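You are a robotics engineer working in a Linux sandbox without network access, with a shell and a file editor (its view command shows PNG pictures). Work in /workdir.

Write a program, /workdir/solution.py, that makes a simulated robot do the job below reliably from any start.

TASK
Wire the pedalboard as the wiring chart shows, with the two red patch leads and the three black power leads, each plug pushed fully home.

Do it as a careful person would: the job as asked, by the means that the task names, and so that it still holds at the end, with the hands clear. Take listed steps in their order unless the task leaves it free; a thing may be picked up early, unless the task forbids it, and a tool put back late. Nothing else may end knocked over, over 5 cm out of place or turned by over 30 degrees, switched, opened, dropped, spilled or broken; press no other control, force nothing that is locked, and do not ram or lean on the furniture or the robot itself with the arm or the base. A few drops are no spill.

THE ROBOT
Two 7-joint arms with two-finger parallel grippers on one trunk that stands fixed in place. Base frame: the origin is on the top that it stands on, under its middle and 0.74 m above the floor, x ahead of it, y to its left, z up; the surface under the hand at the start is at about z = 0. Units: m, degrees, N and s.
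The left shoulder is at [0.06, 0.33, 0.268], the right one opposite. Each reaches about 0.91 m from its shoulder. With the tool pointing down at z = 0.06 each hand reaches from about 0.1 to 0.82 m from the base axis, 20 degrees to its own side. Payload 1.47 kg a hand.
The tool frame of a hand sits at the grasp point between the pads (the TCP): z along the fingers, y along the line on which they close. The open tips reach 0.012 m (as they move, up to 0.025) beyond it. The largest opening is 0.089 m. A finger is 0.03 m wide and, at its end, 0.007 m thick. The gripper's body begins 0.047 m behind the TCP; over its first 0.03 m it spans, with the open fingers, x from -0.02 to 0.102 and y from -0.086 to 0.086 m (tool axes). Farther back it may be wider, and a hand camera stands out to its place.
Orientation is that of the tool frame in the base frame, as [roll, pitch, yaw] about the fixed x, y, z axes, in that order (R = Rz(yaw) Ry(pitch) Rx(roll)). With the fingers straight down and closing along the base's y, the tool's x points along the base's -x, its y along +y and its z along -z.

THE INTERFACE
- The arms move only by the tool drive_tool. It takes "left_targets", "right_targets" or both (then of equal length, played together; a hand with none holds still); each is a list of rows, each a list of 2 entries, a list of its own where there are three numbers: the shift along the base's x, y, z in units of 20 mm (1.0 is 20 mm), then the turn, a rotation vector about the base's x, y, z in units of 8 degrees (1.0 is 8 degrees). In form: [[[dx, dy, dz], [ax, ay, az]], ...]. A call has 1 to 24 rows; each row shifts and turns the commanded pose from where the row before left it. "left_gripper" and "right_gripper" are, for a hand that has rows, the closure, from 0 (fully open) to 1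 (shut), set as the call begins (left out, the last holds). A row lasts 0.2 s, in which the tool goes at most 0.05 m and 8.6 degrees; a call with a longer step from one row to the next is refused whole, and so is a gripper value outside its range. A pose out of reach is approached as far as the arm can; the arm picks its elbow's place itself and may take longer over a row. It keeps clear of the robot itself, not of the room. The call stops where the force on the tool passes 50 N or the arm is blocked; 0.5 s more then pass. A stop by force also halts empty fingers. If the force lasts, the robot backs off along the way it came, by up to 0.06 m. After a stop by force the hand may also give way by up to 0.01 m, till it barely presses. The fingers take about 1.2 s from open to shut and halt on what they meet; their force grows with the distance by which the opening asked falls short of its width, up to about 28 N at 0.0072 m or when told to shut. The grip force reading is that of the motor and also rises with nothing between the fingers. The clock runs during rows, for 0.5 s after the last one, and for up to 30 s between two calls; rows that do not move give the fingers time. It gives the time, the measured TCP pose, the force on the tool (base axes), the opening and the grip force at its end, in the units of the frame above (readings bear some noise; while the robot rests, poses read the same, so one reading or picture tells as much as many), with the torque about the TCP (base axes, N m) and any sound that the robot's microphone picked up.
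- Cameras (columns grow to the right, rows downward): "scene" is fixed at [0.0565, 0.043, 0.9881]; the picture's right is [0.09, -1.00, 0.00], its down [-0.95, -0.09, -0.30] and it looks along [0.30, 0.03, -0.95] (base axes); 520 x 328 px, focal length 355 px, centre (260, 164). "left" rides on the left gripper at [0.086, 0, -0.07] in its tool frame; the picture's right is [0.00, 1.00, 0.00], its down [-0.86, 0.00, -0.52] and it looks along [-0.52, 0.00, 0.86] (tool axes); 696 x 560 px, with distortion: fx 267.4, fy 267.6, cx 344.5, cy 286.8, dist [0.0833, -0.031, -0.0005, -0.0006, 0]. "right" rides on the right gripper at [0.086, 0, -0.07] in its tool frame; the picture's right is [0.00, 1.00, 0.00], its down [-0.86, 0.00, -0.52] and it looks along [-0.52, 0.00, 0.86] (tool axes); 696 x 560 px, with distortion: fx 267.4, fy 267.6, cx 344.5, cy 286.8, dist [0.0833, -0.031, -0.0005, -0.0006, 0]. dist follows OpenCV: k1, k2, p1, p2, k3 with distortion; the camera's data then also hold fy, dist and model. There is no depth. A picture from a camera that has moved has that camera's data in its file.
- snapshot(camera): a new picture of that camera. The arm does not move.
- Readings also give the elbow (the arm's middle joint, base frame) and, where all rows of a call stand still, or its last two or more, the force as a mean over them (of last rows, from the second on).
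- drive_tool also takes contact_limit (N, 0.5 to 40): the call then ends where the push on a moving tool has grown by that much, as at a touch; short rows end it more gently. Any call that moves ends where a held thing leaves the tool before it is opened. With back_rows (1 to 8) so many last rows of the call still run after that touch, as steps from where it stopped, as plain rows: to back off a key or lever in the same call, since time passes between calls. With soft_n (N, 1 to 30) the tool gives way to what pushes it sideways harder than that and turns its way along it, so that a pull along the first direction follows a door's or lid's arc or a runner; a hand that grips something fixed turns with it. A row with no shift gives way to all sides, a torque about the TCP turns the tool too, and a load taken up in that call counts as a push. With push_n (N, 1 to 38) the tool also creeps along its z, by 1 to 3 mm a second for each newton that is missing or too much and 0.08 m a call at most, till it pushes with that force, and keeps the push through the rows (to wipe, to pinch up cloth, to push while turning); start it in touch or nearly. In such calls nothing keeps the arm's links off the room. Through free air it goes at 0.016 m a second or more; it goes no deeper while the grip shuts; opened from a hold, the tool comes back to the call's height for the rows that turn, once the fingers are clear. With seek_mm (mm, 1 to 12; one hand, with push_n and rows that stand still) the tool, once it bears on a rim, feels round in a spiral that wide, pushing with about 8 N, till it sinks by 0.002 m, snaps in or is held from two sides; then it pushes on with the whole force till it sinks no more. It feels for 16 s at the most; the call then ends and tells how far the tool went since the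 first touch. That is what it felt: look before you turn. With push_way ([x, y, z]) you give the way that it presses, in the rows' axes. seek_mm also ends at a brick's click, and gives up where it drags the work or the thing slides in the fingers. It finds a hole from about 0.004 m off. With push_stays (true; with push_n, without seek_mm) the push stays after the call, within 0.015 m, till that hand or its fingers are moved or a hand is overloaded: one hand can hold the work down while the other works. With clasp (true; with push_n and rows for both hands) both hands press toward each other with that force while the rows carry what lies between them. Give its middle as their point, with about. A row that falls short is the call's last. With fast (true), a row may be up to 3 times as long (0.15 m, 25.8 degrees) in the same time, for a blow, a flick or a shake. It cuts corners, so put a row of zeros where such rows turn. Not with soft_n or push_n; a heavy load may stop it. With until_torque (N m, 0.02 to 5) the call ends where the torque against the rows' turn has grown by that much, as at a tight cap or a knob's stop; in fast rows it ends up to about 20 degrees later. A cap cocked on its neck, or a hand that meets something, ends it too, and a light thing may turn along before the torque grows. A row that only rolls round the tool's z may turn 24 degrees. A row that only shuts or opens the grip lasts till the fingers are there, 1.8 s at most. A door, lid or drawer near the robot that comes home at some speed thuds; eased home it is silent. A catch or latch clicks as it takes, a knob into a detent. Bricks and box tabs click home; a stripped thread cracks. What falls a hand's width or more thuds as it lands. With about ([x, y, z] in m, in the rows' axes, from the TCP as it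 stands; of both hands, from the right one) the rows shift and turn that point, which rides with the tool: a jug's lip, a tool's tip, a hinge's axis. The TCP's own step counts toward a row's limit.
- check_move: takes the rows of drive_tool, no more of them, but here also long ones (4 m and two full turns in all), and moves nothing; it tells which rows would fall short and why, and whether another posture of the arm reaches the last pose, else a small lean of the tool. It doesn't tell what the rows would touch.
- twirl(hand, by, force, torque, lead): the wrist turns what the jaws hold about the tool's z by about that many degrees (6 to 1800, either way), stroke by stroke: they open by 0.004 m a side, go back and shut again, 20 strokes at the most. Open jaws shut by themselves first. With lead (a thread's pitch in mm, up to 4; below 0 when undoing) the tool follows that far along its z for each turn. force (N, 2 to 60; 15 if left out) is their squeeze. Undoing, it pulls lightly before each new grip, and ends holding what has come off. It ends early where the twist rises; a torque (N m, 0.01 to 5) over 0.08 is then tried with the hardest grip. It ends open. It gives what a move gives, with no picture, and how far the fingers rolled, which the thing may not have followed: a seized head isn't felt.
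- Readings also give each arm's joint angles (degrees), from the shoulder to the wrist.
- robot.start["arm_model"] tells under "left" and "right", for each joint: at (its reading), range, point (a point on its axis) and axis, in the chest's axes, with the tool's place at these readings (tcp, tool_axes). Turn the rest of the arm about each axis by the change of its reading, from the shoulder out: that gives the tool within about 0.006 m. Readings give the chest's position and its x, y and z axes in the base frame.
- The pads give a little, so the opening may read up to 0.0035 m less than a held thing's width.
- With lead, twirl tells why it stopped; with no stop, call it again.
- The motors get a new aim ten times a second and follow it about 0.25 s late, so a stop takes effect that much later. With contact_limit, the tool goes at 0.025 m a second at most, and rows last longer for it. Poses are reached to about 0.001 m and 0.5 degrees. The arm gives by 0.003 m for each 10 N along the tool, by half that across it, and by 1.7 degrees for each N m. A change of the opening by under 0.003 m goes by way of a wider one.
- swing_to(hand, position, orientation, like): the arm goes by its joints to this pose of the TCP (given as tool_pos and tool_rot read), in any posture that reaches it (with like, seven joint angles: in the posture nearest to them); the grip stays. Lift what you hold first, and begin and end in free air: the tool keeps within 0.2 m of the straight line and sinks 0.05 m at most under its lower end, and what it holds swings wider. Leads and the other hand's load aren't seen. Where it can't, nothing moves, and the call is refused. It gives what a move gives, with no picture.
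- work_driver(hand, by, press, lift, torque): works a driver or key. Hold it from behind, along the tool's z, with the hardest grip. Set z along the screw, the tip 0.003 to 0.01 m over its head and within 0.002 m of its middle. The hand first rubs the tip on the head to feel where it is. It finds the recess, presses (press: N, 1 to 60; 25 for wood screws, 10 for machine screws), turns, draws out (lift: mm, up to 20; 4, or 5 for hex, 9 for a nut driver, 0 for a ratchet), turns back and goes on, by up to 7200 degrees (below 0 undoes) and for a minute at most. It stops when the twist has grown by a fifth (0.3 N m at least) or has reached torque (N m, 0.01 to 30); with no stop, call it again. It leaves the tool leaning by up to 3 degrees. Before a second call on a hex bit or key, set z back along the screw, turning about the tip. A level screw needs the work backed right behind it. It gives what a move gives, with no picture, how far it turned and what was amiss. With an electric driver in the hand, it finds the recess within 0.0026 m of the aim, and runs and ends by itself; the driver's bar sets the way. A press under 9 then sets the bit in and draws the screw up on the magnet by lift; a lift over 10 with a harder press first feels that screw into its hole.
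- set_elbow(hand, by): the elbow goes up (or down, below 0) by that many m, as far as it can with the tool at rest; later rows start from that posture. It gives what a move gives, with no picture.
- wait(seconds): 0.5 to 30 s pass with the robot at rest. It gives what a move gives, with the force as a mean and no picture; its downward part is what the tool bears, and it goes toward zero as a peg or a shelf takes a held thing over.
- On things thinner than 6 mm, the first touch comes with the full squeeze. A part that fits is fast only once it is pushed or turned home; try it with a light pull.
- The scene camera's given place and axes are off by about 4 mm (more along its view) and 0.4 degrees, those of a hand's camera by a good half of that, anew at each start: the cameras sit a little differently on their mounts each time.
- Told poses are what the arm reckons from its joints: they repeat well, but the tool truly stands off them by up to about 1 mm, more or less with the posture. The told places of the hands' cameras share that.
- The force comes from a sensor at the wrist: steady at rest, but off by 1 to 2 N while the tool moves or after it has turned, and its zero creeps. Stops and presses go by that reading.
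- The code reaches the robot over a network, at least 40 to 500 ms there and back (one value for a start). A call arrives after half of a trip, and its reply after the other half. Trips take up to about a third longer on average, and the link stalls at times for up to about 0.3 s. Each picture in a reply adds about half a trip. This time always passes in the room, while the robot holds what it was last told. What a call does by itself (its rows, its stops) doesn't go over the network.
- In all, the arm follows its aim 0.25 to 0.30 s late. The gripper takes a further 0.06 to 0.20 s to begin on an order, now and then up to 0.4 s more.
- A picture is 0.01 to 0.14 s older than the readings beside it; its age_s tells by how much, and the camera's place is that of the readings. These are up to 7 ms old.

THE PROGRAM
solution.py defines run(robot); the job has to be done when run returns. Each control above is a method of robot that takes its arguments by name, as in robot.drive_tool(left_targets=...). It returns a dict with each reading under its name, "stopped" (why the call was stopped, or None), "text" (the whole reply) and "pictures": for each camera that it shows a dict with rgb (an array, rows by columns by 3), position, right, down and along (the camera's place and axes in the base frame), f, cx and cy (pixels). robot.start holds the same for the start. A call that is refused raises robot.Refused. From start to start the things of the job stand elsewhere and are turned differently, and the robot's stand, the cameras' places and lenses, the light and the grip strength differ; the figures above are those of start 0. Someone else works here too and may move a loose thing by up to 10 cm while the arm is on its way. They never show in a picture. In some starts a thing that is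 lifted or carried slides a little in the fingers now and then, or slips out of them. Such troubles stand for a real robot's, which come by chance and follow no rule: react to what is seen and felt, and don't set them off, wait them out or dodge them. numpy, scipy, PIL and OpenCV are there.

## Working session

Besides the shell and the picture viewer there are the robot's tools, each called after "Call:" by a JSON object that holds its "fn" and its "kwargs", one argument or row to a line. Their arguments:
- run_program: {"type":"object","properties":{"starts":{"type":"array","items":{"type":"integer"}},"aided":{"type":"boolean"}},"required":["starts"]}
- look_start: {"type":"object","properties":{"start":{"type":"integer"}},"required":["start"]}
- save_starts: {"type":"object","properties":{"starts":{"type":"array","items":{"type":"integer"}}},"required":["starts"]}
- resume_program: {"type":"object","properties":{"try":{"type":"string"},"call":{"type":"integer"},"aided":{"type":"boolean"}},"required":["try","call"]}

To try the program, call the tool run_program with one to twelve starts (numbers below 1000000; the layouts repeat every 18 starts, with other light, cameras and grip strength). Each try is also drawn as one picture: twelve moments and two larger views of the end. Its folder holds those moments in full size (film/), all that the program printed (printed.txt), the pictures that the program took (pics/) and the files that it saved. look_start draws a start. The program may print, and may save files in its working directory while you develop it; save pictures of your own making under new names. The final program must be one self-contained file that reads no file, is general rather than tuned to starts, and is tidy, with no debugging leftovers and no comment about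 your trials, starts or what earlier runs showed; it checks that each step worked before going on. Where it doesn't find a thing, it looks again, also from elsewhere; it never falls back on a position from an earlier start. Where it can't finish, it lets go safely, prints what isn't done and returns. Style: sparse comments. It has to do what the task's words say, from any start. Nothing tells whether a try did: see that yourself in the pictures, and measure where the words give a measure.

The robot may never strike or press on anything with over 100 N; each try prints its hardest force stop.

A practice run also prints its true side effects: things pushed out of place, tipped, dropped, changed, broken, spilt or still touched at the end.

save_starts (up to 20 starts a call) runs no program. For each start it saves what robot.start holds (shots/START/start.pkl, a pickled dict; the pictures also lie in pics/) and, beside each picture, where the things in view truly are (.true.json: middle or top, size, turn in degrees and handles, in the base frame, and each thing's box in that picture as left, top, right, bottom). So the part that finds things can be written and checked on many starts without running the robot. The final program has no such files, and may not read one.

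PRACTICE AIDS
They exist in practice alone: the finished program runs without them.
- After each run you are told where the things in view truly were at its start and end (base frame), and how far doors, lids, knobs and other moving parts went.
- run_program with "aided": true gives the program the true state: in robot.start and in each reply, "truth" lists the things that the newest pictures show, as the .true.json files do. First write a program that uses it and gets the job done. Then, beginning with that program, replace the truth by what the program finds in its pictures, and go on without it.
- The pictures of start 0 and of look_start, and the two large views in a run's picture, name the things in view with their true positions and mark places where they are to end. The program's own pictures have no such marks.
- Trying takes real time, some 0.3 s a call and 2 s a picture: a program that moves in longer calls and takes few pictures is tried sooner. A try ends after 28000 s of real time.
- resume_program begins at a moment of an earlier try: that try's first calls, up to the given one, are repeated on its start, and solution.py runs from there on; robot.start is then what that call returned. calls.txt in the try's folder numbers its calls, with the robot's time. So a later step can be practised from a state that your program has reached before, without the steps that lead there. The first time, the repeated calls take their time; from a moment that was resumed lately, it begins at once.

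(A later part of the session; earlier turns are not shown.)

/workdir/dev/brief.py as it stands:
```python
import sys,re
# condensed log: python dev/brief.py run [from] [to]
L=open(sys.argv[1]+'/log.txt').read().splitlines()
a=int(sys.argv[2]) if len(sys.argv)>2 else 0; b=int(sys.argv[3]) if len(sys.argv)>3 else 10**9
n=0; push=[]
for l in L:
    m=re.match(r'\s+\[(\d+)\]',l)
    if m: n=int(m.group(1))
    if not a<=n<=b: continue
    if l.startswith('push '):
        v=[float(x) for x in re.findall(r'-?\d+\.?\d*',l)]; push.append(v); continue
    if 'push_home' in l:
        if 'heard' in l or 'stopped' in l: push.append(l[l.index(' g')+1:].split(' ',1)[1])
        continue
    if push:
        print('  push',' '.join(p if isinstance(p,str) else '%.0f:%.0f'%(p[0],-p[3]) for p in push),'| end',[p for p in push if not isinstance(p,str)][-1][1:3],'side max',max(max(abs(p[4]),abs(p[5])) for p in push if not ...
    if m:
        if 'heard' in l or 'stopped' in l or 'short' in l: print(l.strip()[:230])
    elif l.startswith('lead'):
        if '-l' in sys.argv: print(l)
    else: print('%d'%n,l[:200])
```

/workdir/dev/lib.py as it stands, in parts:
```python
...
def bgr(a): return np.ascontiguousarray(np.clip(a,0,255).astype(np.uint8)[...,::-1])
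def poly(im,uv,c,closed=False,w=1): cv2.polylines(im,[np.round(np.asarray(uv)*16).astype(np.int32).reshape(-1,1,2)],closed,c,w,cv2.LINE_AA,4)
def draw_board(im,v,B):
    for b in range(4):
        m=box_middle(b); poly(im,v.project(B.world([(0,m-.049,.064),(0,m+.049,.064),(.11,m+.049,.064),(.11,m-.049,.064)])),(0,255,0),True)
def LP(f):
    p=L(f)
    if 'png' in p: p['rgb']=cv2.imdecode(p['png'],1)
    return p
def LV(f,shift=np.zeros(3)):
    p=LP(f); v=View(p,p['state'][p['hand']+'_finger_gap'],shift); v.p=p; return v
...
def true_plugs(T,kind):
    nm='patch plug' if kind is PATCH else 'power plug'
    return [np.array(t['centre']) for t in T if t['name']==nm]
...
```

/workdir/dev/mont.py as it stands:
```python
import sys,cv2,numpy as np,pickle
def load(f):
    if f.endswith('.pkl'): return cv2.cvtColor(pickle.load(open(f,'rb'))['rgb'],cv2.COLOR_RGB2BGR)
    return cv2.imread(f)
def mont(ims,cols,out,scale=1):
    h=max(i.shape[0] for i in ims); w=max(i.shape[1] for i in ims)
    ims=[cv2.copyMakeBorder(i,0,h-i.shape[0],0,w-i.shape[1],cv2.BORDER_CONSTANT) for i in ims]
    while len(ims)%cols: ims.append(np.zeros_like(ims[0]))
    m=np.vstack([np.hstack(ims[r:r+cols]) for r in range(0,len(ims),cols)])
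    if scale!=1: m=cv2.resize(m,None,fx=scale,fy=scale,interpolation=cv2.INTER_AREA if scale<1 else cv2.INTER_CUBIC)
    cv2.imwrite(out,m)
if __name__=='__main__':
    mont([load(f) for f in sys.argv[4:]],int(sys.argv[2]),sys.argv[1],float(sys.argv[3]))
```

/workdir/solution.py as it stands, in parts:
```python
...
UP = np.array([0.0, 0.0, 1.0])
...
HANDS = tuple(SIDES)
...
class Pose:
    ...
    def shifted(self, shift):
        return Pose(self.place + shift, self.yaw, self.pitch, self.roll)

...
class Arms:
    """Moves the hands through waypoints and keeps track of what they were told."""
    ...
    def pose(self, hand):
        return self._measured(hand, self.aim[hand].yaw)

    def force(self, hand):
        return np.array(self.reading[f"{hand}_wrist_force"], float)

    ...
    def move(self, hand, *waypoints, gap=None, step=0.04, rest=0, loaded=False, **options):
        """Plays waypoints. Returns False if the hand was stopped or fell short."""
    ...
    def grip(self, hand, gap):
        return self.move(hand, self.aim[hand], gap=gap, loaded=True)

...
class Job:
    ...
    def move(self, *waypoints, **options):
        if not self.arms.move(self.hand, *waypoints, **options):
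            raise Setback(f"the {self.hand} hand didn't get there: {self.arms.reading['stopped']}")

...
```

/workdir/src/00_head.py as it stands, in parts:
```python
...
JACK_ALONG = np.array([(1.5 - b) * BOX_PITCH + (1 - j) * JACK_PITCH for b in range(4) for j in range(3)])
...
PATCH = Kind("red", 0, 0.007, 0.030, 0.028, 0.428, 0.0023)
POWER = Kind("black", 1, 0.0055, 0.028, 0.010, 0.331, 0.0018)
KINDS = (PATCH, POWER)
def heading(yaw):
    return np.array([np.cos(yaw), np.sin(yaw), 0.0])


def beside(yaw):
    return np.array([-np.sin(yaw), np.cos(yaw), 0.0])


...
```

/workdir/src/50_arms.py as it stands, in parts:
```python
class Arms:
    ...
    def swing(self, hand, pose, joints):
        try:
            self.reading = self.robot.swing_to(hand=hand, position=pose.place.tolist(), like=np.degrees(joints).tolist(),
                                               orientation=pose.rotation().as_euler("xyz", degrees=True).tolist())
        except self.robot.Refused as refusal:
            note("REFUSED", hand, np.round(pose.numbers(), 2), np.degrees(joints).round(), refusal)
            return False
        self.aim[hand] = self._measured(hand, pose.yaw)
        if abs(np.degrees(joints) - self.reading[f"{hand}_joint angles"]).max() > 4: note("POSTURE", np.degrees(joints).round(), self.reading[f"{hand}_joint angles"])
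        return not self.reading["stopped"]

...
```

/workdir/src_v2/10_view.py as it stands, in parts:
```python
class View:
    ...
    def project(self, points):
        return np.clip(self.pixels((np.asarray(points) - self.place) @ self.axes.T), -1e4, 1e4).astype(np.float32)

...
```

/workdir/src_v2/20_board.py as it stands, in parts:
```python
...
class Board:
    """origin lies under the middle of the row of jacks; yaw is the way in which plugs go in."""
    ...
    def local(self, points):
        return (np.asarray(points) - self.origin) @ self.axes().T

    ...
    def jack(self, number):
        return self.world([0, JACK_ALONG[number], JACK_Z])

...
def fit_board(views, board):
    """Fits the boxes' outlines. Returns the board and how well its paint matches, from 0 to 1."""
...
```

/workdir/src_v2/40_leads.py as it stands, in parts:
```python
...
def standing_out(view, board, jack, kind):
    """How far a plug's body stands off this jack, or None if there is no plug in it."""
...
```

```bash
cd /workdir; python dev/brief.py runs/009_start21 | grep -v "^[0-9]* \(options\|standing\|hindr\|plan\)" | cut -c1-170; sed -n 1,40p runs/009_start21/log.txt | grep "~" | cut -c1-150
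```

```text
4 POSTURE [  44.    2.   -1.   89.    6.   95. -137.] [50.0, 1.8, -6.8, 89.2, 5.5, 94.9, -136.6]
6 POSTURE [  45.   -5.    2.  117.  -48.   41. -107.] [49.9, -4.6, -2.9, 117.1, -48.4, 41.9, -106.6]
9 fingers right [-2.4  2.4] 0.25
11 POSTURE [  42.    2.    1.  129.   14.   65. -148.] [48.0, 2.5, -4.6, 129.3, 14.3, 64.5, -148.1]
12 fingers right [-2.6  2.4] 0.26
15 fingers right [-2.6  2.4] 0.26
16 POSTURE [  56.   23.   -2.  101.   17.   70. -138.] [51.9, 23.5, 2.3, 101.0, 15.5, 69.1, -136.7]
17 fingers right [-2.4  2.4] 0.26
20 camera right [-2.6  2.4  1.8] [0, 1, 2, 3, 4, 5, 6, 7, 8, 9, 10, 11]
23 fingers left [1.4 1.2] 0.37
26 fingers left [1.4 1.2] 0.33
29 fingers left [1.4 1.2] 0.33
30 POSTURE [  33.   -5.    0.  138.   13.   64. -151.] [40.2, -5.3, -7.6, 138.0, 12.4, 64.3, -150.7]
31 fingers left [1.4 1.2] 0.34
33 POSTURE [  50.   -8.    0.  137.  -17.   44. -115.] [43.7, -8.2, 6.3, 136.4, -16.2, 44.1, -115.5]
34 camera left [ 1.4  1.2 -3.9] [0, 1, 2, 3, 4, 5, 6, 7, 8, 9, 10, 11]
36 MOVE black 6 [-136. -111.]
39 hover [0.1 2.5 0. ] -0.5 1.0 back 0.019 open 0.016 entry 0 roll 0 risk 0.1 tilt 0.0
47 jacks 6 [0, 1, 2, 3, 4, 5, 6, 7, 8, 9, 10] [-0.8 -0.3  0. ] -0.27
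  push -15:-0 -12:-0 -10:0 -9:2 -8:3 -6:5 -5:7 heard: snap -2:6 | end [0.8, -0.7] side max 2.4
60 POSTURE [  39.   25.   -2.   81.   14.   95. -149.] [35.0, 25.2, 2.3, 80.8, 12.6, 94.9, -147.3]
61 MOVE black 1 [-184.  262.]
61 MOVE black 1 [-184.  262.]
63 draw out [-178.  219.   26.] 99 back 0.024 risk 0.17 to [-152.  143.   26.] 65
73 POSTURE [  39.   25.   -2.   81.   14.   96. -149.] [34.5, 25.0, 3.1, 81.1, 12.2, 94.7, -147.3]
74 MOVE black 1 [-136.  183.]
76 hover [ 3.5 -0.5  0. ] -2.0 1.0 back 0.019 open 0.022 entry 0 roll 0 risk 0.0 tilt 0.0
84 jacks 1 [0, 1, 2, 3, 4, 5, 7] [ 0.9 -0.3  0. ] -0.4
  push -16:-0 -13:0 -10:0 -8:1 -7:2 -6:3 -5:5 -4:6 -3:8 heard: snap -0:6 | end [0.3, -0.9] side max 2.7
100 MOVE black 8 [ -51. -296.]
102 hover [-0.6  5.2  0. ] 0.0 0.99 back 0.019 open 0.022 entry 0 roll 0 risk 0.0 tilt 0.0
110 jacks 8 [2, 3, 4, 5, 7, 8, 9, 10, 11] [-1.7  0.7  0. ] -0.35
  push -15:-0 -12:0 -10:2 -8:4 -7:5 -7:7 -4:6 heard: snap -2:6 | end [0.3, -0.6] side max 2.3
124 MOVE black 4 [-68. 126.]
127 hover [ 1.5 -0.6  0. ] 0.0 1.0 back 0.019 open 0.016 entry 0 roll 0 risk 0.1 tilt 0.4
135 jacks 4 [0, 2, 3, 4, 7, 9, 10] [-0.3  0.9  0. ] -0.26
  push -16:-0 -12:0 -11:0 -10:1 -8:2 -6:4 -5:6 -4:7 -2:6 heard: snap -0:6 | end [-0.9, -0.7] side max 3.0
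151 MOVE red 2 [-85. 208.]
153 hover [ 1.5 -2.6  0. ] 0.5 1.0 back 0.019 open 0.025 entry 0 roll 0 risk 0.0 tilt 0.0
161 jacks 2 [0, 2, 3, 5, 7] [ 0.2 -0.1  0. ] -0.26
  push -33:-0 -30:0 -27:0 -27:3 -25:2 -22:2 -18:2 -14:3 -13:3 -11:4 -10:7 -9:9 -8:11 -6:9 -4:9 -2:9 0:9 heard: snap 2:10 | end [-0.8, -0.4] side max 2.7
185 MOVE red 9 [-103. -241.]
188 hover [0.5 7.2 0. ] 0.5 1.0 back 0.019 open 0.025 entry 0 roll 0 risk 0.0 tilt 0.0
196 jacks 9 [3, 5, 7, 9, 10, 11] [-0.7  0.   0. ] -0.22
  push -34:-0 -30:-0 -28:1 -28:3 -26:2 -22:0 -19:3 -18:3 -16:3 -14:3 -13:6 -12:9 -11:11 -8:9 -7:9 -4:9 -4:9 heard: snap -1:9 | end [0.3, -0.5] side max 3.1
220 MOVE red 11 [-164. -331.]
222 hover [0.9 6.6 0. ] -1.0 0.88 back 0.019 open 0.025 entry 0 roll 0 risk 0.0 tilt 0.0
230 jacks 11 [5, 7, 11] [-1.7  0.5  0. ] -0.29
  push -33:-0 -29:-0 -28:0 -25:0 -23:0 -19:0 -17:3 -12:3 -10:7 -9:8 -8:11 -6:9 -4:9 -2:9 0:9 heard: snap 2:9 | end [0.2, -1.0] side max 3.4
252 MOVE red 3 [-285.  142.]
255 hover [ 4.4 -1.7  0. ] 0.0 1.0 back 0.019 open 0.025 entry 0 roll 0 risk 0.0 tilt 0.0
263 jacks 3 [0, 3, 5, 7] [-0.8  0.8  0. ] -0.4
  push -34:-0 -30:-0 -28:0 -26:0 -25:2 -23:1 -19:1 -16:4 -14:3 -12:3 -9:7 -8:9 -7:12 -5:9 -3:9 -0:9 1:9 heard: snap 3:10 | end [-1.0, -1.1] side max 3.3
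287 MOVE black 7 [-213.  165.]
289 hover [1.  0.1 0. ] -2.0 1.0 back 0.019 open 0.022 entry 0 roll 0 risk 0.0 tilt 0.0
297 jacks 7 [5, 7, 10] [-1.5  0.7  0. ] -0.35
  push -16:-0 -12:-0 -10:-0 -8:-0 -7:1 -6:3 -3:6 -2:8 heard: snap 1:6 | end [-0.2, -1.3] side max 3.1
311 POSTURE [  35.   18.   -3.   91.   15.   92. -147.] [31.6, 18.3, 0.9, 90.9, 14.1, 91.2, -146.4]
312 MOVE black 10 [-234. -246.]
314 hover [0.  3.8 0. ] 1.0 1.0 back 0.019 open 0.022 entry 0 roll 0 risk 0.0 tilt 0.0
322 jacks 10 [5, 10] [-1.6  0.9  0. ] -0.37
  push -16:-0 -12:0 -10:1 -8:2 -8:4 -6:5 -5:7 -5:7 heard: snap -2:6 | end [-0.4, -0.4] side max 1.4
339 stands 1 0.002
339 stands 4 0.001
339 stands 2 -0.001
339 stands 3 -0.001
341 stands 6 0.002
341 stands 8 0.001
341 stands 9 -0.001
341 stands 11 -0.002
341 stands 7 0.001
341 stands 10 0.001
342 real 717 cpu 47
   [3] 5.5s park~ l [229.9, 309.8, 520.1] [-179.9, 0.0, -151.5] J[8,-42,-1,100,0,122,-144] F[0.1, -0.2, -0.1] g22.3 
   [4] 7.4s find_board~ r [375.1, 0.6, 378.2] [-179.8, -7.9, 180.0] J[50,2,-7,89,6,95,-137] F[0.3, 0.0, 0.4] g22.0 
   [6] 10.0s read_links~ r [504.3, 27.2, 348.4] [-179.9, 45.9, -176.6] J[50,-5,-3,117,-48,42,-107] F[-0.8, -0.4, -1.0] g22.0 
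   [8] 12.6s set_camera~ r [277.2, 63.5, 135.0] [179.9, -20.0, -176.5] J[55,12,-1,117,17,65,-139] F[0.2, 0.0, 0.9] g22.0 
   [11] 15.6s set_camera~ r [303.9, -35.0, 134.3] [179.9, -20.0, -176.5] J[48,2,-5,129,14,64,-148] F[0.1, 0.2, 0.6] g22.0 
   [14] 18.5s set_camera~ r [250.2, 11.4, 154.3] [-179.9, -19.9, -176.5] J[52,0,1,129,16,65,-140] F[-0.1, 0.3, 1.1] g22.0 
   [16] 20.3s set_camera~ r [314.4, 116.4, 134.5] [180.0, -20.0, -176.5] J[52,24,2,101,16,69,-137] F[-0.2, 0.3, 0.8] g22.0 
   [19] 22.8s set_camera~ r [365.1, 19.1, 184.5] [-179.9, 15.0, -176.4] J[54,-4,-1,132,-17,43,-119] F[-0.3, 0.3, -0.2] g22.0 
   [21] 25.8s park~ r [230.1, -310.1, 520.1] [179.8, 0.1, 151.3] J[8,-42,-1,100,0,121,-144] F[0.6, -0.2, -0.2] g22.0 
   [22] 27.9s set_camera~ l [281.2, 61.3, 134.5] [-179.9, -20.0, -176.4] J[41,-5,1,138,16,62,-144] F[0.2, 0.1, 0.3] g22.3 
   [25] 30.1s set_camera~ l [307.6, -37.1, 134.2] [179.8, -20.2, -176.4] J[49,11,-1,119,18,64,-138] F[0.0, 0.1, 0.3] g22.3 
   [28] 32.4s set_camera~ l [254.0, 9.8, 155.2] [180.0, -20.0, -176.4] J[49,-4,1,133,18,64,-136] F[0.5, -0.2, 0.4] g22.3 
```

View /workdir/runs/009_start21/film.png

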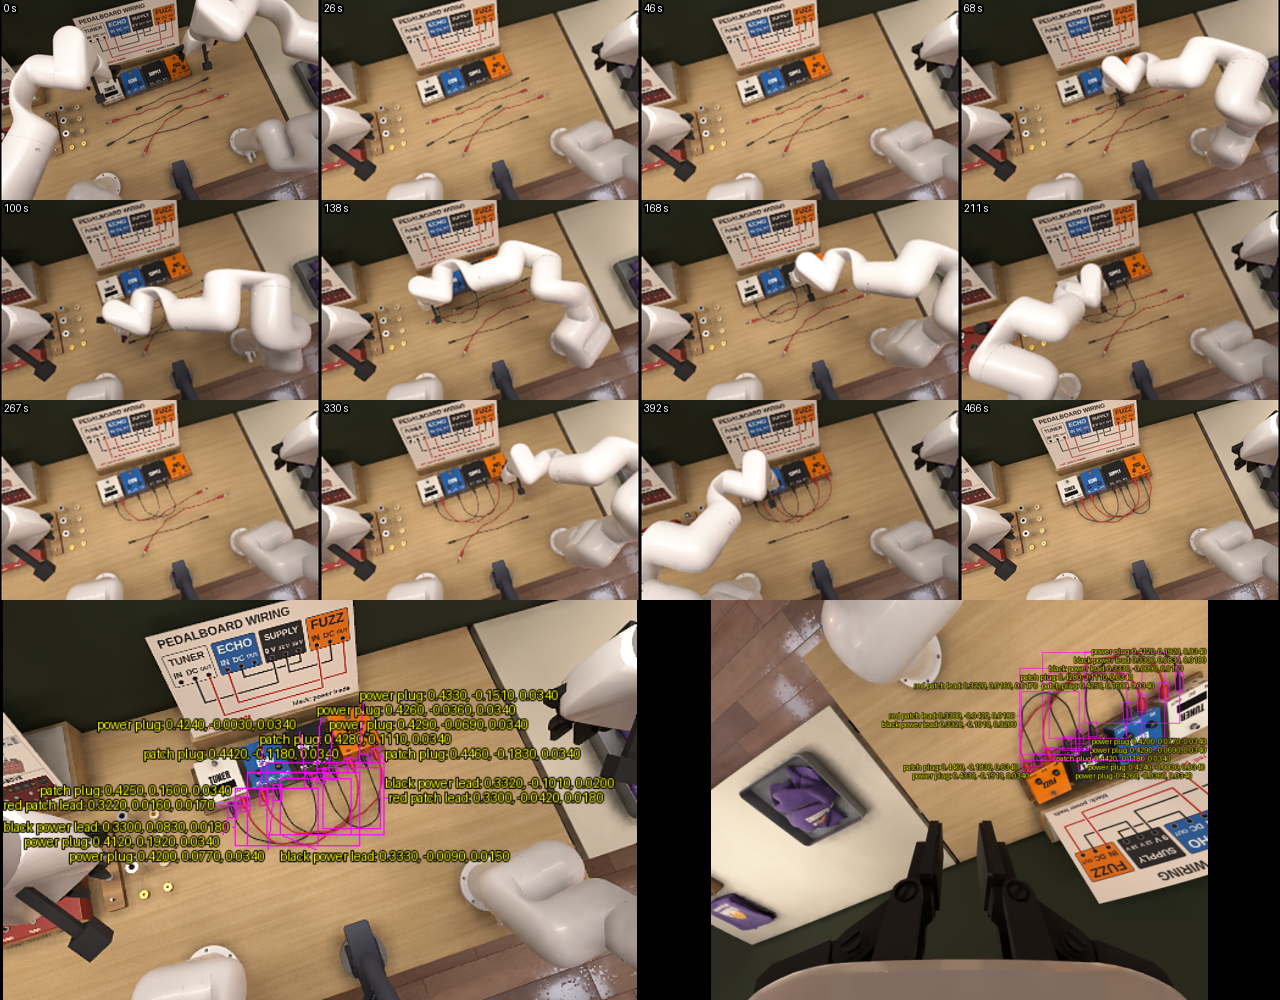

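```bash
cd /workdir && sed -i 's/max() > 4: note("POSTURE"/max() > 15: note("POSTURE"/' src/50_arms.py; python dev/brief.py runs/009_start30 | grep -v "^[0-9]* \(options\|standing\|plan\|POSTURE\|stands\)" | cut -c1-190
```

```text
11 fingers right [ 1.8 -1.6] 0.28
14 fingers right [ 1.6 -1.6] 0.3
17 fingers right [ 1.8 -1.6] 0.37
19 fingers right [1.8 1.4] 0.23
22 camera right [ 1.8 -1.6  0.2] [0, 1, 2, 3, 4, 5, 6, 7, 8, 9, 10, 11]
25 fingers left [-0.4 -0.4] 0.24
28 fingers left [-0.4 -0.4] 0.22
31 fingers left [-1.4 -0.4] 0.3
33 fingers left [-1.6 -0.6] 0.22
36 camera left [-1.4 -0.4  1. ] [0, 1, 2, 3, 4, 5, 6, 7, 8, 9, 10, 11]
39 hindrances [[0.0, 0.0], [0.0, 0.0], [0.27, 0.17], [0.0, 0.0], [0.0, 0.1]]
39 MOVE black 6 [ -34. -193.]
41 hover [ 1.7 -0.2  0. ] 0.0 0.99 back 0.019 open 0.022 entry 0 roll 15 risk 0.31 tilt 0.0
50 jacks 6 [0, 1, 2, 3, 4, 5, 6, 7, 8, 9, 10, 11] [-0.8  0.5  0. ] -0.11
  push -16:-0 -11:-0 -10:0 -8:1 -6:2 -5:3 -4:5 -3:6 -2:8 heard: snap 0:6 | end [1.6, -1.0] side max 2.8
66 hindrances [[0.31, 0.0]]
66 MOVE black 1 [-32. 220.]
66 hindrances [[0.31, 0.0]]
66 MOVE black 1 [-32. 220.]
68 draw out [-50. 165.  26.] 66 back 0.036 risk 0.25 to [-107.  109.   26.] 101
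[70] 138.2s come_down r [435.4, 208.8, 29.0] [179.9, 0.1, 21.8] J[55,50,0,76,0,54,34] F[-0.1, 0.1, 0.1] g15.7 stopped in row 6 (right hand): the force on the tool changed by as much as was a
70 SETBACK a finger came down on something
75 hindrances [[0.31, 0.0]]
75 MOVE black 1 [-31. 222.]
77 draw out [-50. 167.  26.] 67 back 0.036 risk 0.25 to [-107.  111.   26.] 102
[79] 161.5s come_down r [436.2, 209.9, 28.1] [179.8, 0.2, 23.1] J[55,51,1,75,-1,54,32] F[0.2, 0.0, 0.0] g16.5 stopped in row 5 (right hand): the force on the tool changed by as much as was a
79 SETBACK a finger came down on something
84 hindrances [[0.0, 0.31]]
84 MOVE black 1 [-31. 223.]
86 draw out [-136.   16.   26.] 92 back 0.212 risk 1.51 to [-80. -41.  26.] 92
97 hindrances [[0.0, 1.32]]
97 MOVE black 1 [-213. -246.]
97 hindrances [[0.0, 1.32]]
97 MOVE black 1 [-213. -246.]
99 draw out [-59. -76.  26.] -89 back 0.236 risk 1.81 to [-58.   3.  26.] -89
[101] 218.2s come_down r [260.7, 42.8, 29.6] [179.9, 0.2, 47.0] J[51,13,10,138,-5,29,18] F[0.4, -0.4, 1.6] g16.5 stopped in row 5 (right hand): the force on the tool changed by as much as wa
101 SETBACK a finger came down on something
106 hindrances [[0.0, 0.1]]
106 MOVE black 1 [-54. 163.]
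108 hover [-1.4 -1.   0. ] -2.0 1.0 back 0.019 open 0.016 entry 0 roll 0 risk 0.1 tilt 0.0
116 jacks 1 [0, 1, 2, 3, 4, 5, 7] [-0.  -0.6  0. ] -0.23
  push -16:-0 -12:0 -12:2 -10:3 -8:4 -8:5 -7:6 -6:7 heard: snap -3:6 | end [1.4, -0.7] side max 3.3
131 hindrances [[0.0, 0.0], [0.0, 0.33], [0.0, 1.01], [0.0, 0.0]]
131 MOVE black 4 [-104.  250.]
131 hindrances [[0.0, 0.0], [0.0, 0.33], [0.0, 1.01], [0.0, 0.0]]
131 MOVE black 8 [-105. -126.]
134 hover [0.3 0.4 0. ] 0.0 1.0 back 0.019 open 0.016 entry -45 roll 0 risk 0.95 tilt 0.4
143 jacks 8 [2, 3, 4, 5, 8, 9, 10, 11] [-1.5  0.7  0. ] -0.2
  push -17:-0 -13:0 -10:0 -9:0 -8:1 -5:3 -4:6 -3:7 -1:6 heard: snap 1:6 | end [1.6, -0.6] side max 2.7
160 hindrances [[0.0, 0.18]]
160 MOVE black 4 [-108.  211.]
160 hindrances [[0.0, 0.18]]
160 MOVE black 4 [-108.  211.]
162 draw out [-119.  105.   26.] 91 back 0.084 risk 0.59 to [-150.   31.   26.] 126
173 hindrances [[0.37, 0.0]]
173 MOVE black 4 [-146.  138.]
175 hover [-1.6 -1.1  0. ] 1.5 0.94 back 0.019 open 0.022 entry 25 roll 0 risk 0.39 tilt 0.0
184 jacks 4 [0, 2, 3, 4, 7, 9, 10] [-0.4  0.4  0. ] -0.05
  push -16:-0 -13:0 -11:1 -9:2 -8:3 -7:4 -6:6 -6:7 -3:6 heard: snap -1:7 | end [0.6, -0.8] side max 1.8
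200 hindrances [[0.24, 0.48], [0.35, 0.0], [0.0, 0.0]]
200 MOVE red 3 [-77. 187.]
202 hover [-1.2 -3.1  0. ] 0.5 1.0 back 0.019 open 0.025 entry 5 roll 0 risk 0.04 tilt 0.0
211 jacks 3 [0, 2, 3, 5, 7, 9] [-0.3  0.1  0. ] -0.06
  push -35:-0 -31:0 -29:0 -28:2 -28:4 -21:0 -21:3 -18:4 -17:4 -14:3 -12:4 -12:5 -11:7 -11:8 -10:10 -10:12 -6:10 -4:9 -2:10 heard: snap -0:10 | end [0.7, -1.1] side max 2.8
237 hindrances [[0.0, 0.0]]
237 MOVE red 11 [ -93. -288.]
239 hover [4.3 2.6 0. ] 0.5 1.0 back 0.019 open 0.025 entry 0 roll 0 risk 0.0 tilt 0.0
247 jacks 11 [5, 7, 9, 11] [-0.5  0.2  0. ] -0.09
  push -34:-0 -31:0 -29:0 -27:0 -25:1 -24:2 -19:1 -16:2 -12:3 -10:3 -7:8 -6:10 -4:9 -2:9 0:9 2:9 heard: snap 4:10 | end [1.3, -0.6] side max 2.8
270 hindrances [[0.0, 0.56], [0.0, 0.0]]
270 MOVE black 7 [-240.  242.]
270 hindrances [[0.0, 0.56], [0.0, 0.0]]
270 MOVE black 10 [-197. -132.]
270 hindrances [[0.0, 0.56], [0.0, 0.0]]
270 MOVE black 7 [-240.  242.]
273 draw out [-236.  197.   26.] 98 back 0.024 risk 0.17 to [-158.  119.   26.] 64
285 hindrances [[0.56, 0.0], [0.0, 0.05]]
285 MOVE black 7 [-136.  157.]
287 hover [-0.3 -0.1  0. ] 0.0 1.0 back 0.019 open 0.022 entry 10 roll 0 risk 0.05 tilt 0.0
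296 jacks 7 [2, 5, 7, 9, 10] [-1.   0.5  0. ] -0.3
  push -17:-0 -13:0 -11:1 -10:2 -8:3 -7:4 -6:6 -5:8 heard: snap -2:7 | end [1.5, -0.5] side max 1.9
311 hindrances [[0.0, 0.0]]
311 MOVE black 10 [-194. -174.]
311 hindrances [[0.0, 0.0]]
311 MOVE black 10 [-194. -174.]
314 draw out [-222. -136.   26.] -60 back 0.024 risk 0.17 to [-120.  -95.   26.] -60
326 hindrances [[0.0, 0.22]]
326 MOVE black 10 [-100. -142.]
328 hover [1.7 0.3 0. ] -2.0 1.0 back 0.019 open 0.016 entry 10 roll 0 risk 0.2 tilt 0.0
337 jacks 10 [9, 10] [-0.5 -0.3  0. ] 0.39
  push -17:-0 -13:-0 -11:-0 -9:-0 -7:1 -6:3 -5:5 -3:7 -2:7 heard: snap 1:7 | end [0.9, -0.5] side max 1.8
353 hindrances [[0.52, 0.0]]
353 MOVE red 9 [-152. -292.]
353 hindrances [[0.52, 0.0]]
353 MOVE red 2 [-198.  174.]
355 hover [-1.6 -3.4  0. ] -0.5 1.0 back 0.019 open 0.025 entry 0 roll 0 risk 0.0 tilt 0.0
363 jacks 2 [0, 2, 5] [-0.8 -0.2  0. ] -0.17
  push -34:-0 -29:-0 -28:-0 -26:-1 -26:0 -23:-0 -20:2 -16:3 -13:3 -12:5 -12:6 -11:8 -11:9 -10:11 -7:9 -4:9 -2:9 heard: snap -0:8 | end [0.9, -0.3] side max 2.6
387 hindrances [[0.0, 0.0]]
387 MOVE red 9 [-149. -253.]
387 hindrances [[0.0, 0.0]]
387 MOVE red 9 [-149. -253.]
389 draw out [-149. -191.   26.] -91 back 0.04 risk 0.35 to [-90. -53.  26.] -91
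400 hindrances [[0.45, 0.0]]
400 MOVE red 9 [ -91. -147.]
402 hover [2.3 1.1 0. ] -1.0 1.0 back 0.019 open 0.019 entry 10 roll 0 risk 0.23 tilt 0.4
411 jacks 9 [5, 9] [-0.6  0.5  0. ] -0.24
  push -35:-0 -31:1 -29:0 -27:3 -26:4 -24:3 -21:1 -17:3 -16:5 -13:3 -11:3 -10:6 -9:8 -8:11 -5:9 -4:9 -2:9 -0:9 heard: snap 2:9 | end [1.2, -0.5] side max 3.5
444 jacks 4 [0, 5] [-0.8  0.3  0. ] -0.15
  push -7:-0 -6:3 -6:5 -6:7 -6:9 -6:11 -6:13 -6:17 | end [0.3, 0.4] side max 2.1
469 jacks 6 [0, 5] [-0.3  0.1  0. ] 0.04
  push -7:-0 -7:2 -7:5 -6:5 -5:8 -5:11 -5:15 | end [0.9, 1.3] side max 0.9
486 jacks 8 [5] [0.2 0.4 0. ] -0.0
488 jacks 8 [5] [0.6 0.8 0. ] -0.0
488 SETBACK the jack SUPPLY 18 V wasn't seen
498 real 1314 cpu 87
```

View /workdir/runs/009_start30/film.png

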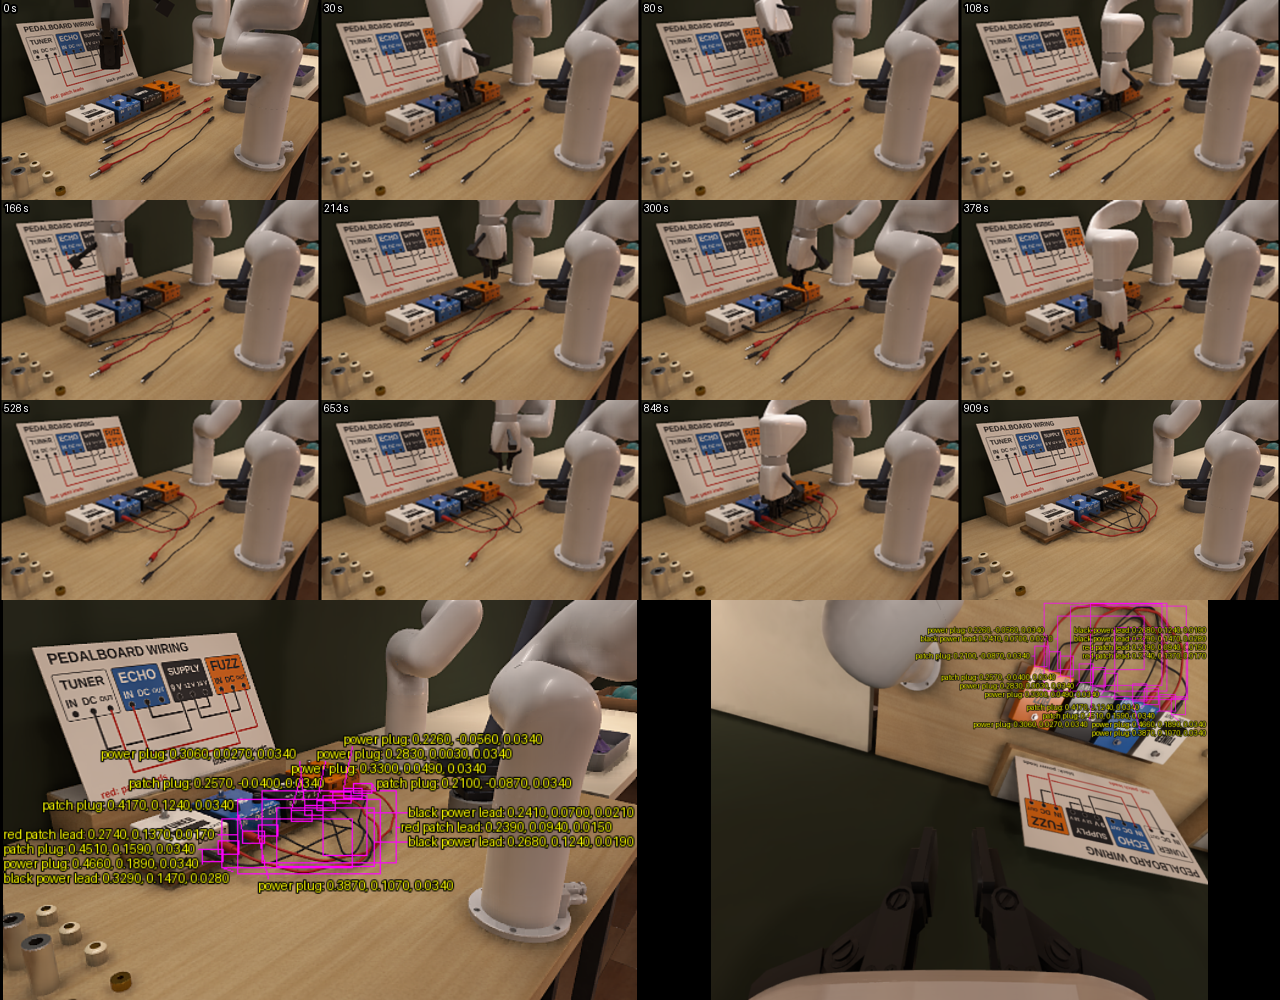

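```bash
cd /workdir && grep -n "stands" runs/009_start30/log.txt | tr '\n' ';'; ls runs/009_start30/*loose* runs/009_start30/*set_cam* ; cat > /tmp/a.py <<'E'
exec(open('/workdir/dev/lib.py').read())
ims=[]
for f in sorted(glob.glob('runs/009_start30/p*loose*'))[:2]:
    p=LP(f); v=LV(f,p['shift']); B0=Board(*p['board']); B,m=fit_board([v],B0); im=bgr(v.rgb); 
    print(f,p['hand'],m,B0.local(B.origin)*1000,np.degrees(B.yaw-B0.yaw))
    t=[t for t in p['truth'] if t['name']=='pedalboard'][0]; yaw=np.radians(t['yaw']+90)
    BT=Board((np.array(t['centre'])-0.057*heading(yaw))*[1,1,0],yaw); print('  true',BT.local(B.origin)*1000,BT.local(B0.origin)*1000)
    for j,k in p['seated'].items():
        k=PATCH if k=='red' else POWER
        o=standing_out(v,B,j,k); print(j,o,end='; ')
        u=v.project(np.array([B.jack(j)-k.body*heading(B.yaw)+s*k.radius*beside(B.yaw) for s in(-1,1)])); poly(im,u,(0,255,0))
    print()
    draw_board(im,v,B)
    ims.append(cv2.resize(im[120:400,120:620],None,fx=2.2,fy=2.2,interpolation=cv2.INTER_CUBIC))
mont(ims,1,'v/a.png')
E
python /tmp/a.py
```

```text
803:stands 1 0.002;804:stands 4 0.007;805:stands 3 0.004;806:stands 2 0.001;810:stands 6 0.003;811:stands 8 0.002;812:stands 11 -0.002;813:stands 7 0.001;814:stands 10 0.001;815:stands 9 -0.002;850:stands 1 0.003;851:stands 4 0.006;852:stands 3 0.004;853:stands 2 0.002;858:stands 6 0.007;859:stands 8 0.005;860:stands 11 -0.002;861:stands 7 0.006;862:stands 10 0.001;863:stands 9 0.0;909:stands 1 0.001;910:stands 4 0.001;911:stands 3 0.0;912:stands 2 -0.001;915:stands 6 0.001;916:stands 8 0.002;917:stands 11 -0.001;918:stands 7 0.002;919:stands 10 0.002;920:stands 9 -0.001;runs/009_start30/p011_set_camera.pkl
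runs/009_start30/p014_set_camera.pkl
runs/009_start30/p017_set_camera.pkl
runs/009_start30/p019_set_camera.pkl
runs/009_start30/p022_set_camera.pkl
runs/009_start30/p025_set_camera.pkl
runs/009_start30/p028_set_camera.pkl
runs/009_start30/p031_set_camera.pkl
runs/009_start30/p033_set_camera.pkl
runs/009_start30/p036_set_camera.pkl
runs/009_start30/p438_loose_plugs.pkl
runs/009_start30/p440_loose_plugs.pkl
runs/009_start30/p462_loose_plugs.pkl
runs/009_start30/p465_loose_plugs.pkl
runs/009_start30/p494_loose_plugs.pkl
runs/009_start30/p496_loose_plugs.pkl
runs/009_start30/p438_loose_plugs.pkl right 0.6973951377120673 [ 7.42888748 -1.71534583  0.        ] 2.016087716992327
  true [ 7.24758442 -3.61065263  0.        ] [-0.19831383 -1.97071982  0.        ]
6 0.011; 1 0.002; 8 0.012; 4 0.007; 3 0.004; 11 None; 7 0.012; 10 None; 2 0.001; 9 None; 
runs/009_start30/p440_loose_plugs.pkl right 0.7517499658796523 [0.4044024 1.2934759 0.       ] -0.5510457115170864
  true [ 0.19295265 -0.67320999  0.        ] [-0.19831383 -1.97071982  0.        ]
6 0.003; 1 None; 8 0.002; 4 0.005; 3 0.0; 11 -0.002; 7 0.001; 10 0.001; 2 0.0; 9 -0.002; 
```

View /workdir/v/a.png

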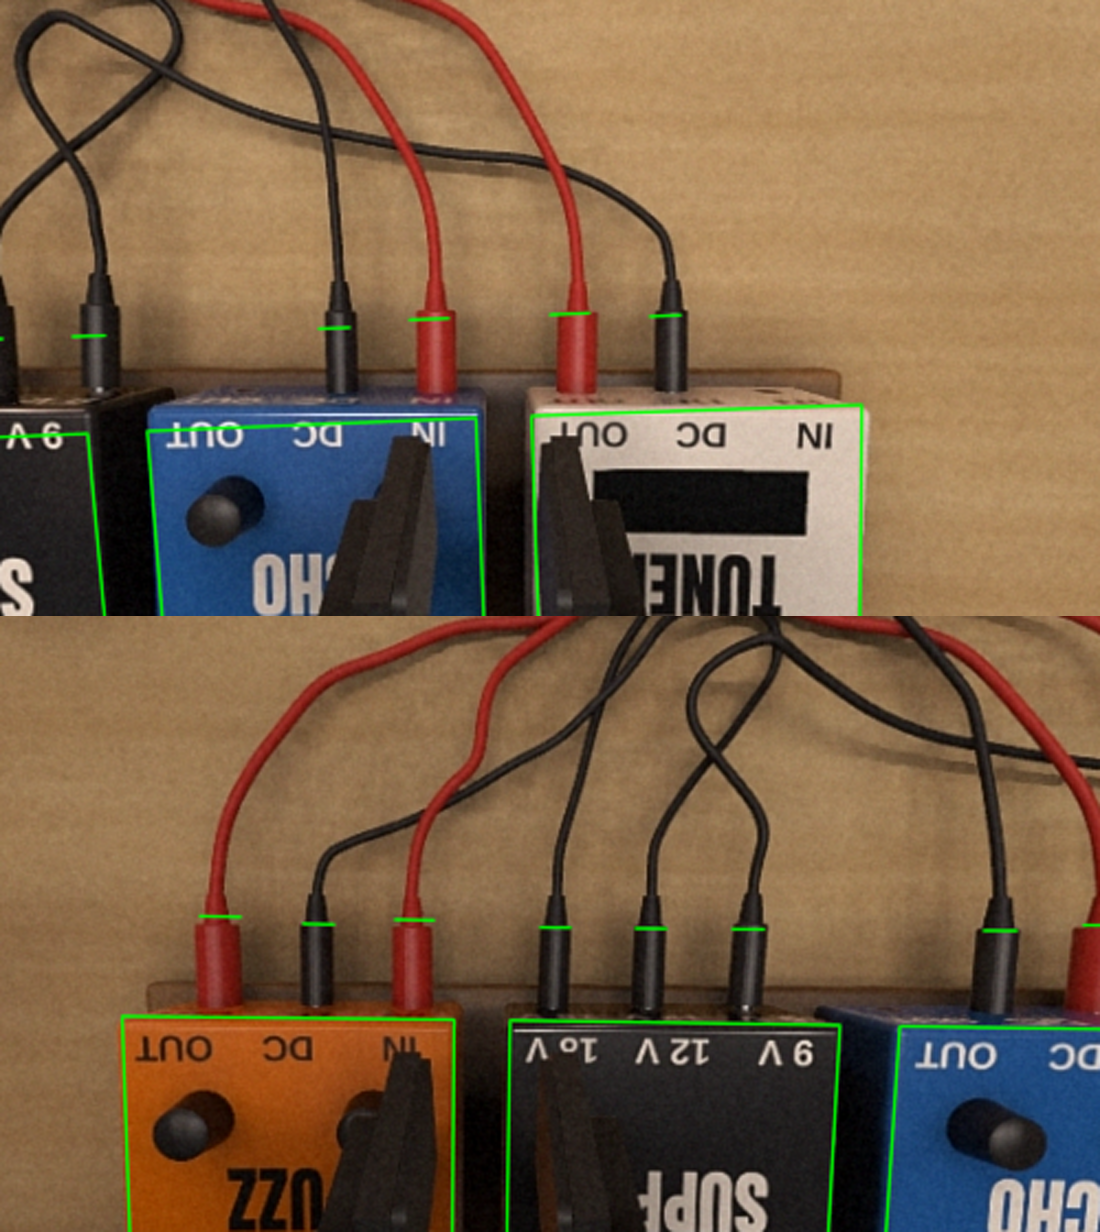

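```bash
cd /workdir && cat > dev/depth.py <<'E'
exec(open('/workdir/dev/lib.py').read())
for r in sys.argv[1:]:
    fs=sorted(glob.glob(r+'/p*overview*'),key=lambda f:int(f.split('/p')[-1].split('_')[0])); p=LP(fs[-1]); T=p['truth']
    t=[t for t in T if t['name']=='pedalboard'][0]; yaw=np.radians(t['yaw']+90)
    BT=Board((np.array(t['centre'])-0.057*heading(yaw))*[1,1,0],yaw)
    out=[]
    for k in KINDS:
        for c in true_plugs(T,k):
            l=BT.local(c); j=int(np.argmin(abs(JACK_ALONG-l[1]))); out.append((j,k.name[0],round((l[0]-(k.pin-k.body-k.relief)/2)*1000,1),round((l[1]-JACK_ALONG[j])*1000,1),round(l[2]*1000,1)))
    print(r,sorted(out))
print(t,[t for t in T if 'plug' in t['name']][:2])
E
python dev/depth.py runs/009_start21 runs/009_start30
```

```text
runs/009_start21 [(1, 'b', np.float64(-4.1), np.float64(-1.3), np.float64(34.0)), (2, 'r', np.float64(-0.8), np.float64(-1.0), np.float64(34.0)), (3, 'r', np.float64(-0.4), np.float64(-1.1), np.float64(34.0)), (4, 'b', np.float64(-2.2), np.float64(-1.6), np.float64(34.0)), (6, 'b', np.float64(-2.4), np.float64(0.3), np.float64(34.0)), (7, 'b', np.float64(-2.1), np.float64(0.2), np.float64(34.0)), (8, 'b', np.float64(-0.8), np.float64(0.1), np.float64(34.0)), (9, 'r', np.float64(1.6), np.float64(-0.5), np.float64(34.0)), (10, 'b', np.float64(-1.1), np.float64(0.0), np.float64(34.0)), (11, 'r', np.float64(2.2), np.float64(0.4), np.float64(34.0))]
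runs/009_start30 [(1, 'b', np.float64(-3.2), np.float64(-2.1), np.float64(34.0)), (2, 'r', np.float64(-0.6), np.float64(-0.9), np.float64(34.0)), (3, 'r', np.float64(0.1), np.float64(-0.7), np.float64(34.0)), (4, 'b', np.float64(-1.1), np.float64(-0.9), np.float64(34.0)), (6, 'b', np.float64(-0.4), np.float64(-0.2), np.float64(34.0)), (7, 'b', np.float64(-1.8), np.float64(0.2), np.float64(34.0)), (8, 'b', np.float64(-1.1), np.float64(-0.0), np.float64(34.0)), (9, 'r', np.float64(2.9), np.float64(0.2), np.float64(34.0)), (10, 'b', np.float64(0.3), np.float64(-0.0), np.float64(34.0)), (11, 'r', np.float64(2.9), np.float64(-0.3), np.float64(34.0))]
{'name': 'pedalboard', 'centre': [0.398, 0.016, 0.039], 'size': [0.48, 0.128, 0.078], 'yaw': -135.0, 'tilt': 0, 'foot_top_z': [0.0, 0.078]} [{'name': 'patch plug', 'centre': [0.417, 0.124, 0.034], 'size': [0.014, 0.014, 0.068], 'yaw': 40.0, 'tilt': 90, 'foot_top_z': [0.026, 0.041]}, {'name': 'patch plug', 'centre': [0.21, -0.087, 0.034], 'size': [0.014, 0.014, 0.068], 'yaw': -137.0, 'tilt': 90, 'foot_top_z': [0.026, 0.042]}]
```

```bash
cd /workdir && grep -n "snap\b" runs/009_start21/log.txt | cut -c1-160 | head -12; sed -n 50,60p runs/009_start21/calls.txt | cut -c1-200; python - <<'E'
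import pickle,glob
p=pickle.load(open(sorted(glob.glob('/workdir/runs/009_start21/p*overview*'))[0],'rb'))
print([t for t in p['truth'] if t['name']=='power plug'][:1])
E
```

```text
91:   [55] 68.6s push_home r [417.6, -3.8, 55.0] [-179.9, -0.3, -176.4] J[39,18,4,125,-2,37,-140] F[-8.4, 0.8, 0.5] g10.9 heard: snap
167:   [94] 142.6s push_home r [407.9, 191.9, 54.8] [-179.7, -0.1, -176.1] J[32,47,33,85,-29,57,-111] F[-4.7, -1.6, -1.8] g10.9 heard: snap
211:   [118] 177.0s push_home r [421.5, -70.0, 55.1] [179.9, -0.4, -176.2] J[24,13,11,133,-4,34,-145] F[-8.4, 2.4, 0.8] g10.9 heard: snap
259:   [145] 213.8s push_home l [414.4, 77.0, 55.0] [179.8, -0.3, -176.7] J[54,12,-18,135,6,34,-146] F[-6.7, -1.3, 1.1] g10.9 heard: snap
322:   [179] 254.5s push_home l [411.9, 158.7, 53.8] [179.7, -0.8, -176.6] J[33,5,-7,144,1,32,-152] F[-10.1, -0.5, 0.3] g13.9 heard: snap
385:   [214] 298.1s push_home r [426.2, -118.7, 53.7] [-179.7, -0.6, -176.2] J[30,10,0,138,0,33,-154] F[-11.6, 1.4, 0.6] g13.6 heard: snap
443:   [246] 338.3s push_home r [432.8, -184.4, 53.2] [-179.7, -0.8, -176.4] J[28,6,-7,142,1,32,-163] F[-11.7, 1.6, 0.5] g13.9 heard: snap
505:   [281] 386.4s push_home l [415.9, 109.9, 53.1] [179.5, -0.7, -176.7] J[35,9,-3,139,1,33,-146] F[-10.4, 0.0, 1.6] g13.9 heard: snap
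548:   [306] 419.4s push_home l [422.8, -36.7, 54.4] [179.7, -0.4, -176.8] J[45,23,1,117,0,40,-131] F[-6.5, 1.5, -0.3] g10.9 heard: snap
591:   [331] 451.6s push_home l [427.1, -151.7, 55.3] [179.8, -0.4, -176.5] J[24,44,36,92,-30,55,-106] F[-6.0, -0.8, 0.3] g10.9 heard: snap
50 64.3 s drive_tool
51 65.2 s drive_tool
52 66.0 s drive_tool
53 66.9 s drive_tool
54 67.7 s drive_tool
55 68.6 s drive_tool
56 69.4 s drive_tool
57 71.0 s drive_tool
58 72.3 s drive_tool
59 74.0 s drive_tool
60 75.7 s swing_to
[{'name': 'power plug', 'centre': [0.364, 0.096, 0.005], 'size': [0.011, 0.011, 0.048], 'yaw': -174.0, 'tilt': 90, 'foot_top_z': [-0.001, 0.012]}]
```

```bash
cd /workdir && cp solution.py /tmp/sol_keep.py && cat > dev/exp.py <<'E'


def run(robot):
    A=Arms(robot); h=min(HANDS,key=lambda h:A.aim[h].place[2]); way=heading(np.radians(3.5)); p0=A.pose(h).place
    for k in range(24):
        A.move(h,A.aim[h].shifted(0.0005*way),loaded=True,rest=1)
        f=-A.force(h)@way; print(k,round((A.pose(h).place-p0)@way*1000,2),round(f,1),round(np.degrees(A.pose(h).pitch),2),A.sounds); A.sounds=''
        if f>21: break
    for k in range(12):
        A.move(h,A.aim[h].shifted(-0.0005*way),loaded=True,rest=1)
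        f=-A.force(h)@way; print(k,round((A.pose(h).place-p0)@way*1000,2),round(f,1),round(np.degrees(A.pose(h).pitch),2),A.sounds); A.sounds=''
        if f<0: break
    A.grip(h,0.022); A.move(h,A.aim[h].shifted(0.15*UP))
E
cat src/*.py dev/exp.py dev/wrap.py > solution.py
```

```text
(no output)
```

Call:
{"fn": "resume_program", "kwargs": {
  "try": "009_start21",
  "call": 55,
  "aided": true
}}

```text
start 21: the program ran to its end; ended at 102 s after 31 calls; force stops 0; side effects: none; picture: runs/010_start21/film.png
truly, at the start (base frame, m): red patch lead middle [0.346, -0.011, 0.003]; patch plug middle [0.34, 0.231, 0.007], turned 9.0 degrees; patch plug middle [0.351, -0.253, 0.007], turned 175.0 degrees; red patch lead middle [0.266, -0.087, 0.004]; patch plug middle [0.158, 0.12, 0.007], turned 37.0 degrees; patch plug middle [0.297, -0.324, 0.007], turned -177.0 degrees; black power lead middle [0.386, -0.089, 0.002]; power plug middle [0.364, 0.096, 0.005], turned -174.0 degrees; power plug middle [0.407, -0.275, 0.005], turned 7.0 degrees; black power lead middle [0.276, 0.086, 0.002]; power plug middle [0.24, 0.269, 0.005], turned -169.0 degrees; power plug middle [0.31, -0.098, 0.005], turned 11.0 degrees; black power lead middle [0.218, -0.016, 0.002]; power plug middle [0.218, 0.171, 0.005], turned -180.0 degrees; power plug middle [0.222, -0.203, 0.005], turned 1.0 degrees; pedalboard middle [0.495, 0.025, 0.039], turned -87.0 degrees
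truly, at the end (base frame, m): red patch lead middle [0.346, -0.011, 0.003]; patch plug middle [0.34, 0.231, 0.007], turned 9.0 degrees; patch plug middle [0.351, -0.253, 0.007], turned 175.0 degrees; red patch lead middle [0.266, -0.087, 0.004]; patch plug middle [0.159, 0.12, 0.007], turned -37.0 degrees; patch plug middle [0.298, -0.323, 0.007], turned 155.0 degrees; black power lead middle [0.386, -0.089, 0.002]; power plug middle [0.364, 0.096, 0.005], turned -174.0 degrees; power plug middle [0.407, -0.275, 0.005], turned 7.0 degrees; black power lead middle [0.3, 0.098, 0.01]; power plug middle [0.238, 0.27, 0.006], turned 14.0 degrees; power plug middle [0.425, -0.003, 0.034], turned 89.0 degrees; black power lead middle [0.218, -0.016, 0.002]; power plug middle [0.218, 0.171, 0.005], turned -180.0 degrees; power plug middle [0.222, -0.203, 0.005], turned 1.0 degrees; pedalboard middle [0.495, 0.025, 0.039], turned -87.0 degrees
0 0.1 8.2 -0.3 
1 0.1 8.2 -0.3 
2 1.11 8.4 -0.3 
3 1.11 8.5 -0.3 
4 1.21 10.3 -0.4 
5 1.21 10.4 -0.4 
6 1.21 12.1 -0.4 
7 1.31 12.1 -0.4 
8 1.3 13.9 -0.5 
9 1.3 13.7 -0.5 
10 1.31 16.4 -0.6 
11 1.41 16.2 -0.6 
12 1.41 17.9 -0.7 
13 1.41 17.8 -0.7 
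14 1.41 19.4 -0.7 
15 1.41 19.4 -0.7 
16 1.52 21.9 -0.9 
0 1.51 19.4 -0.8 
1 1.51 19.4 -0.8 
2 1.51 17.9 -0.7 
3 1.51 17.7 -0.7 
4 1.52 16.1 -0.6 
5 1.52 16.4 -0.6 
6 1.52 13.5 -0.6 
7 1.51 12.7 -0.6 
8 1.51 11.0 -0.5 
9 1.51 10.8 -0.5 
10 1.51 9.2 -0.4 
11 1.51 9.4 -0.4
```

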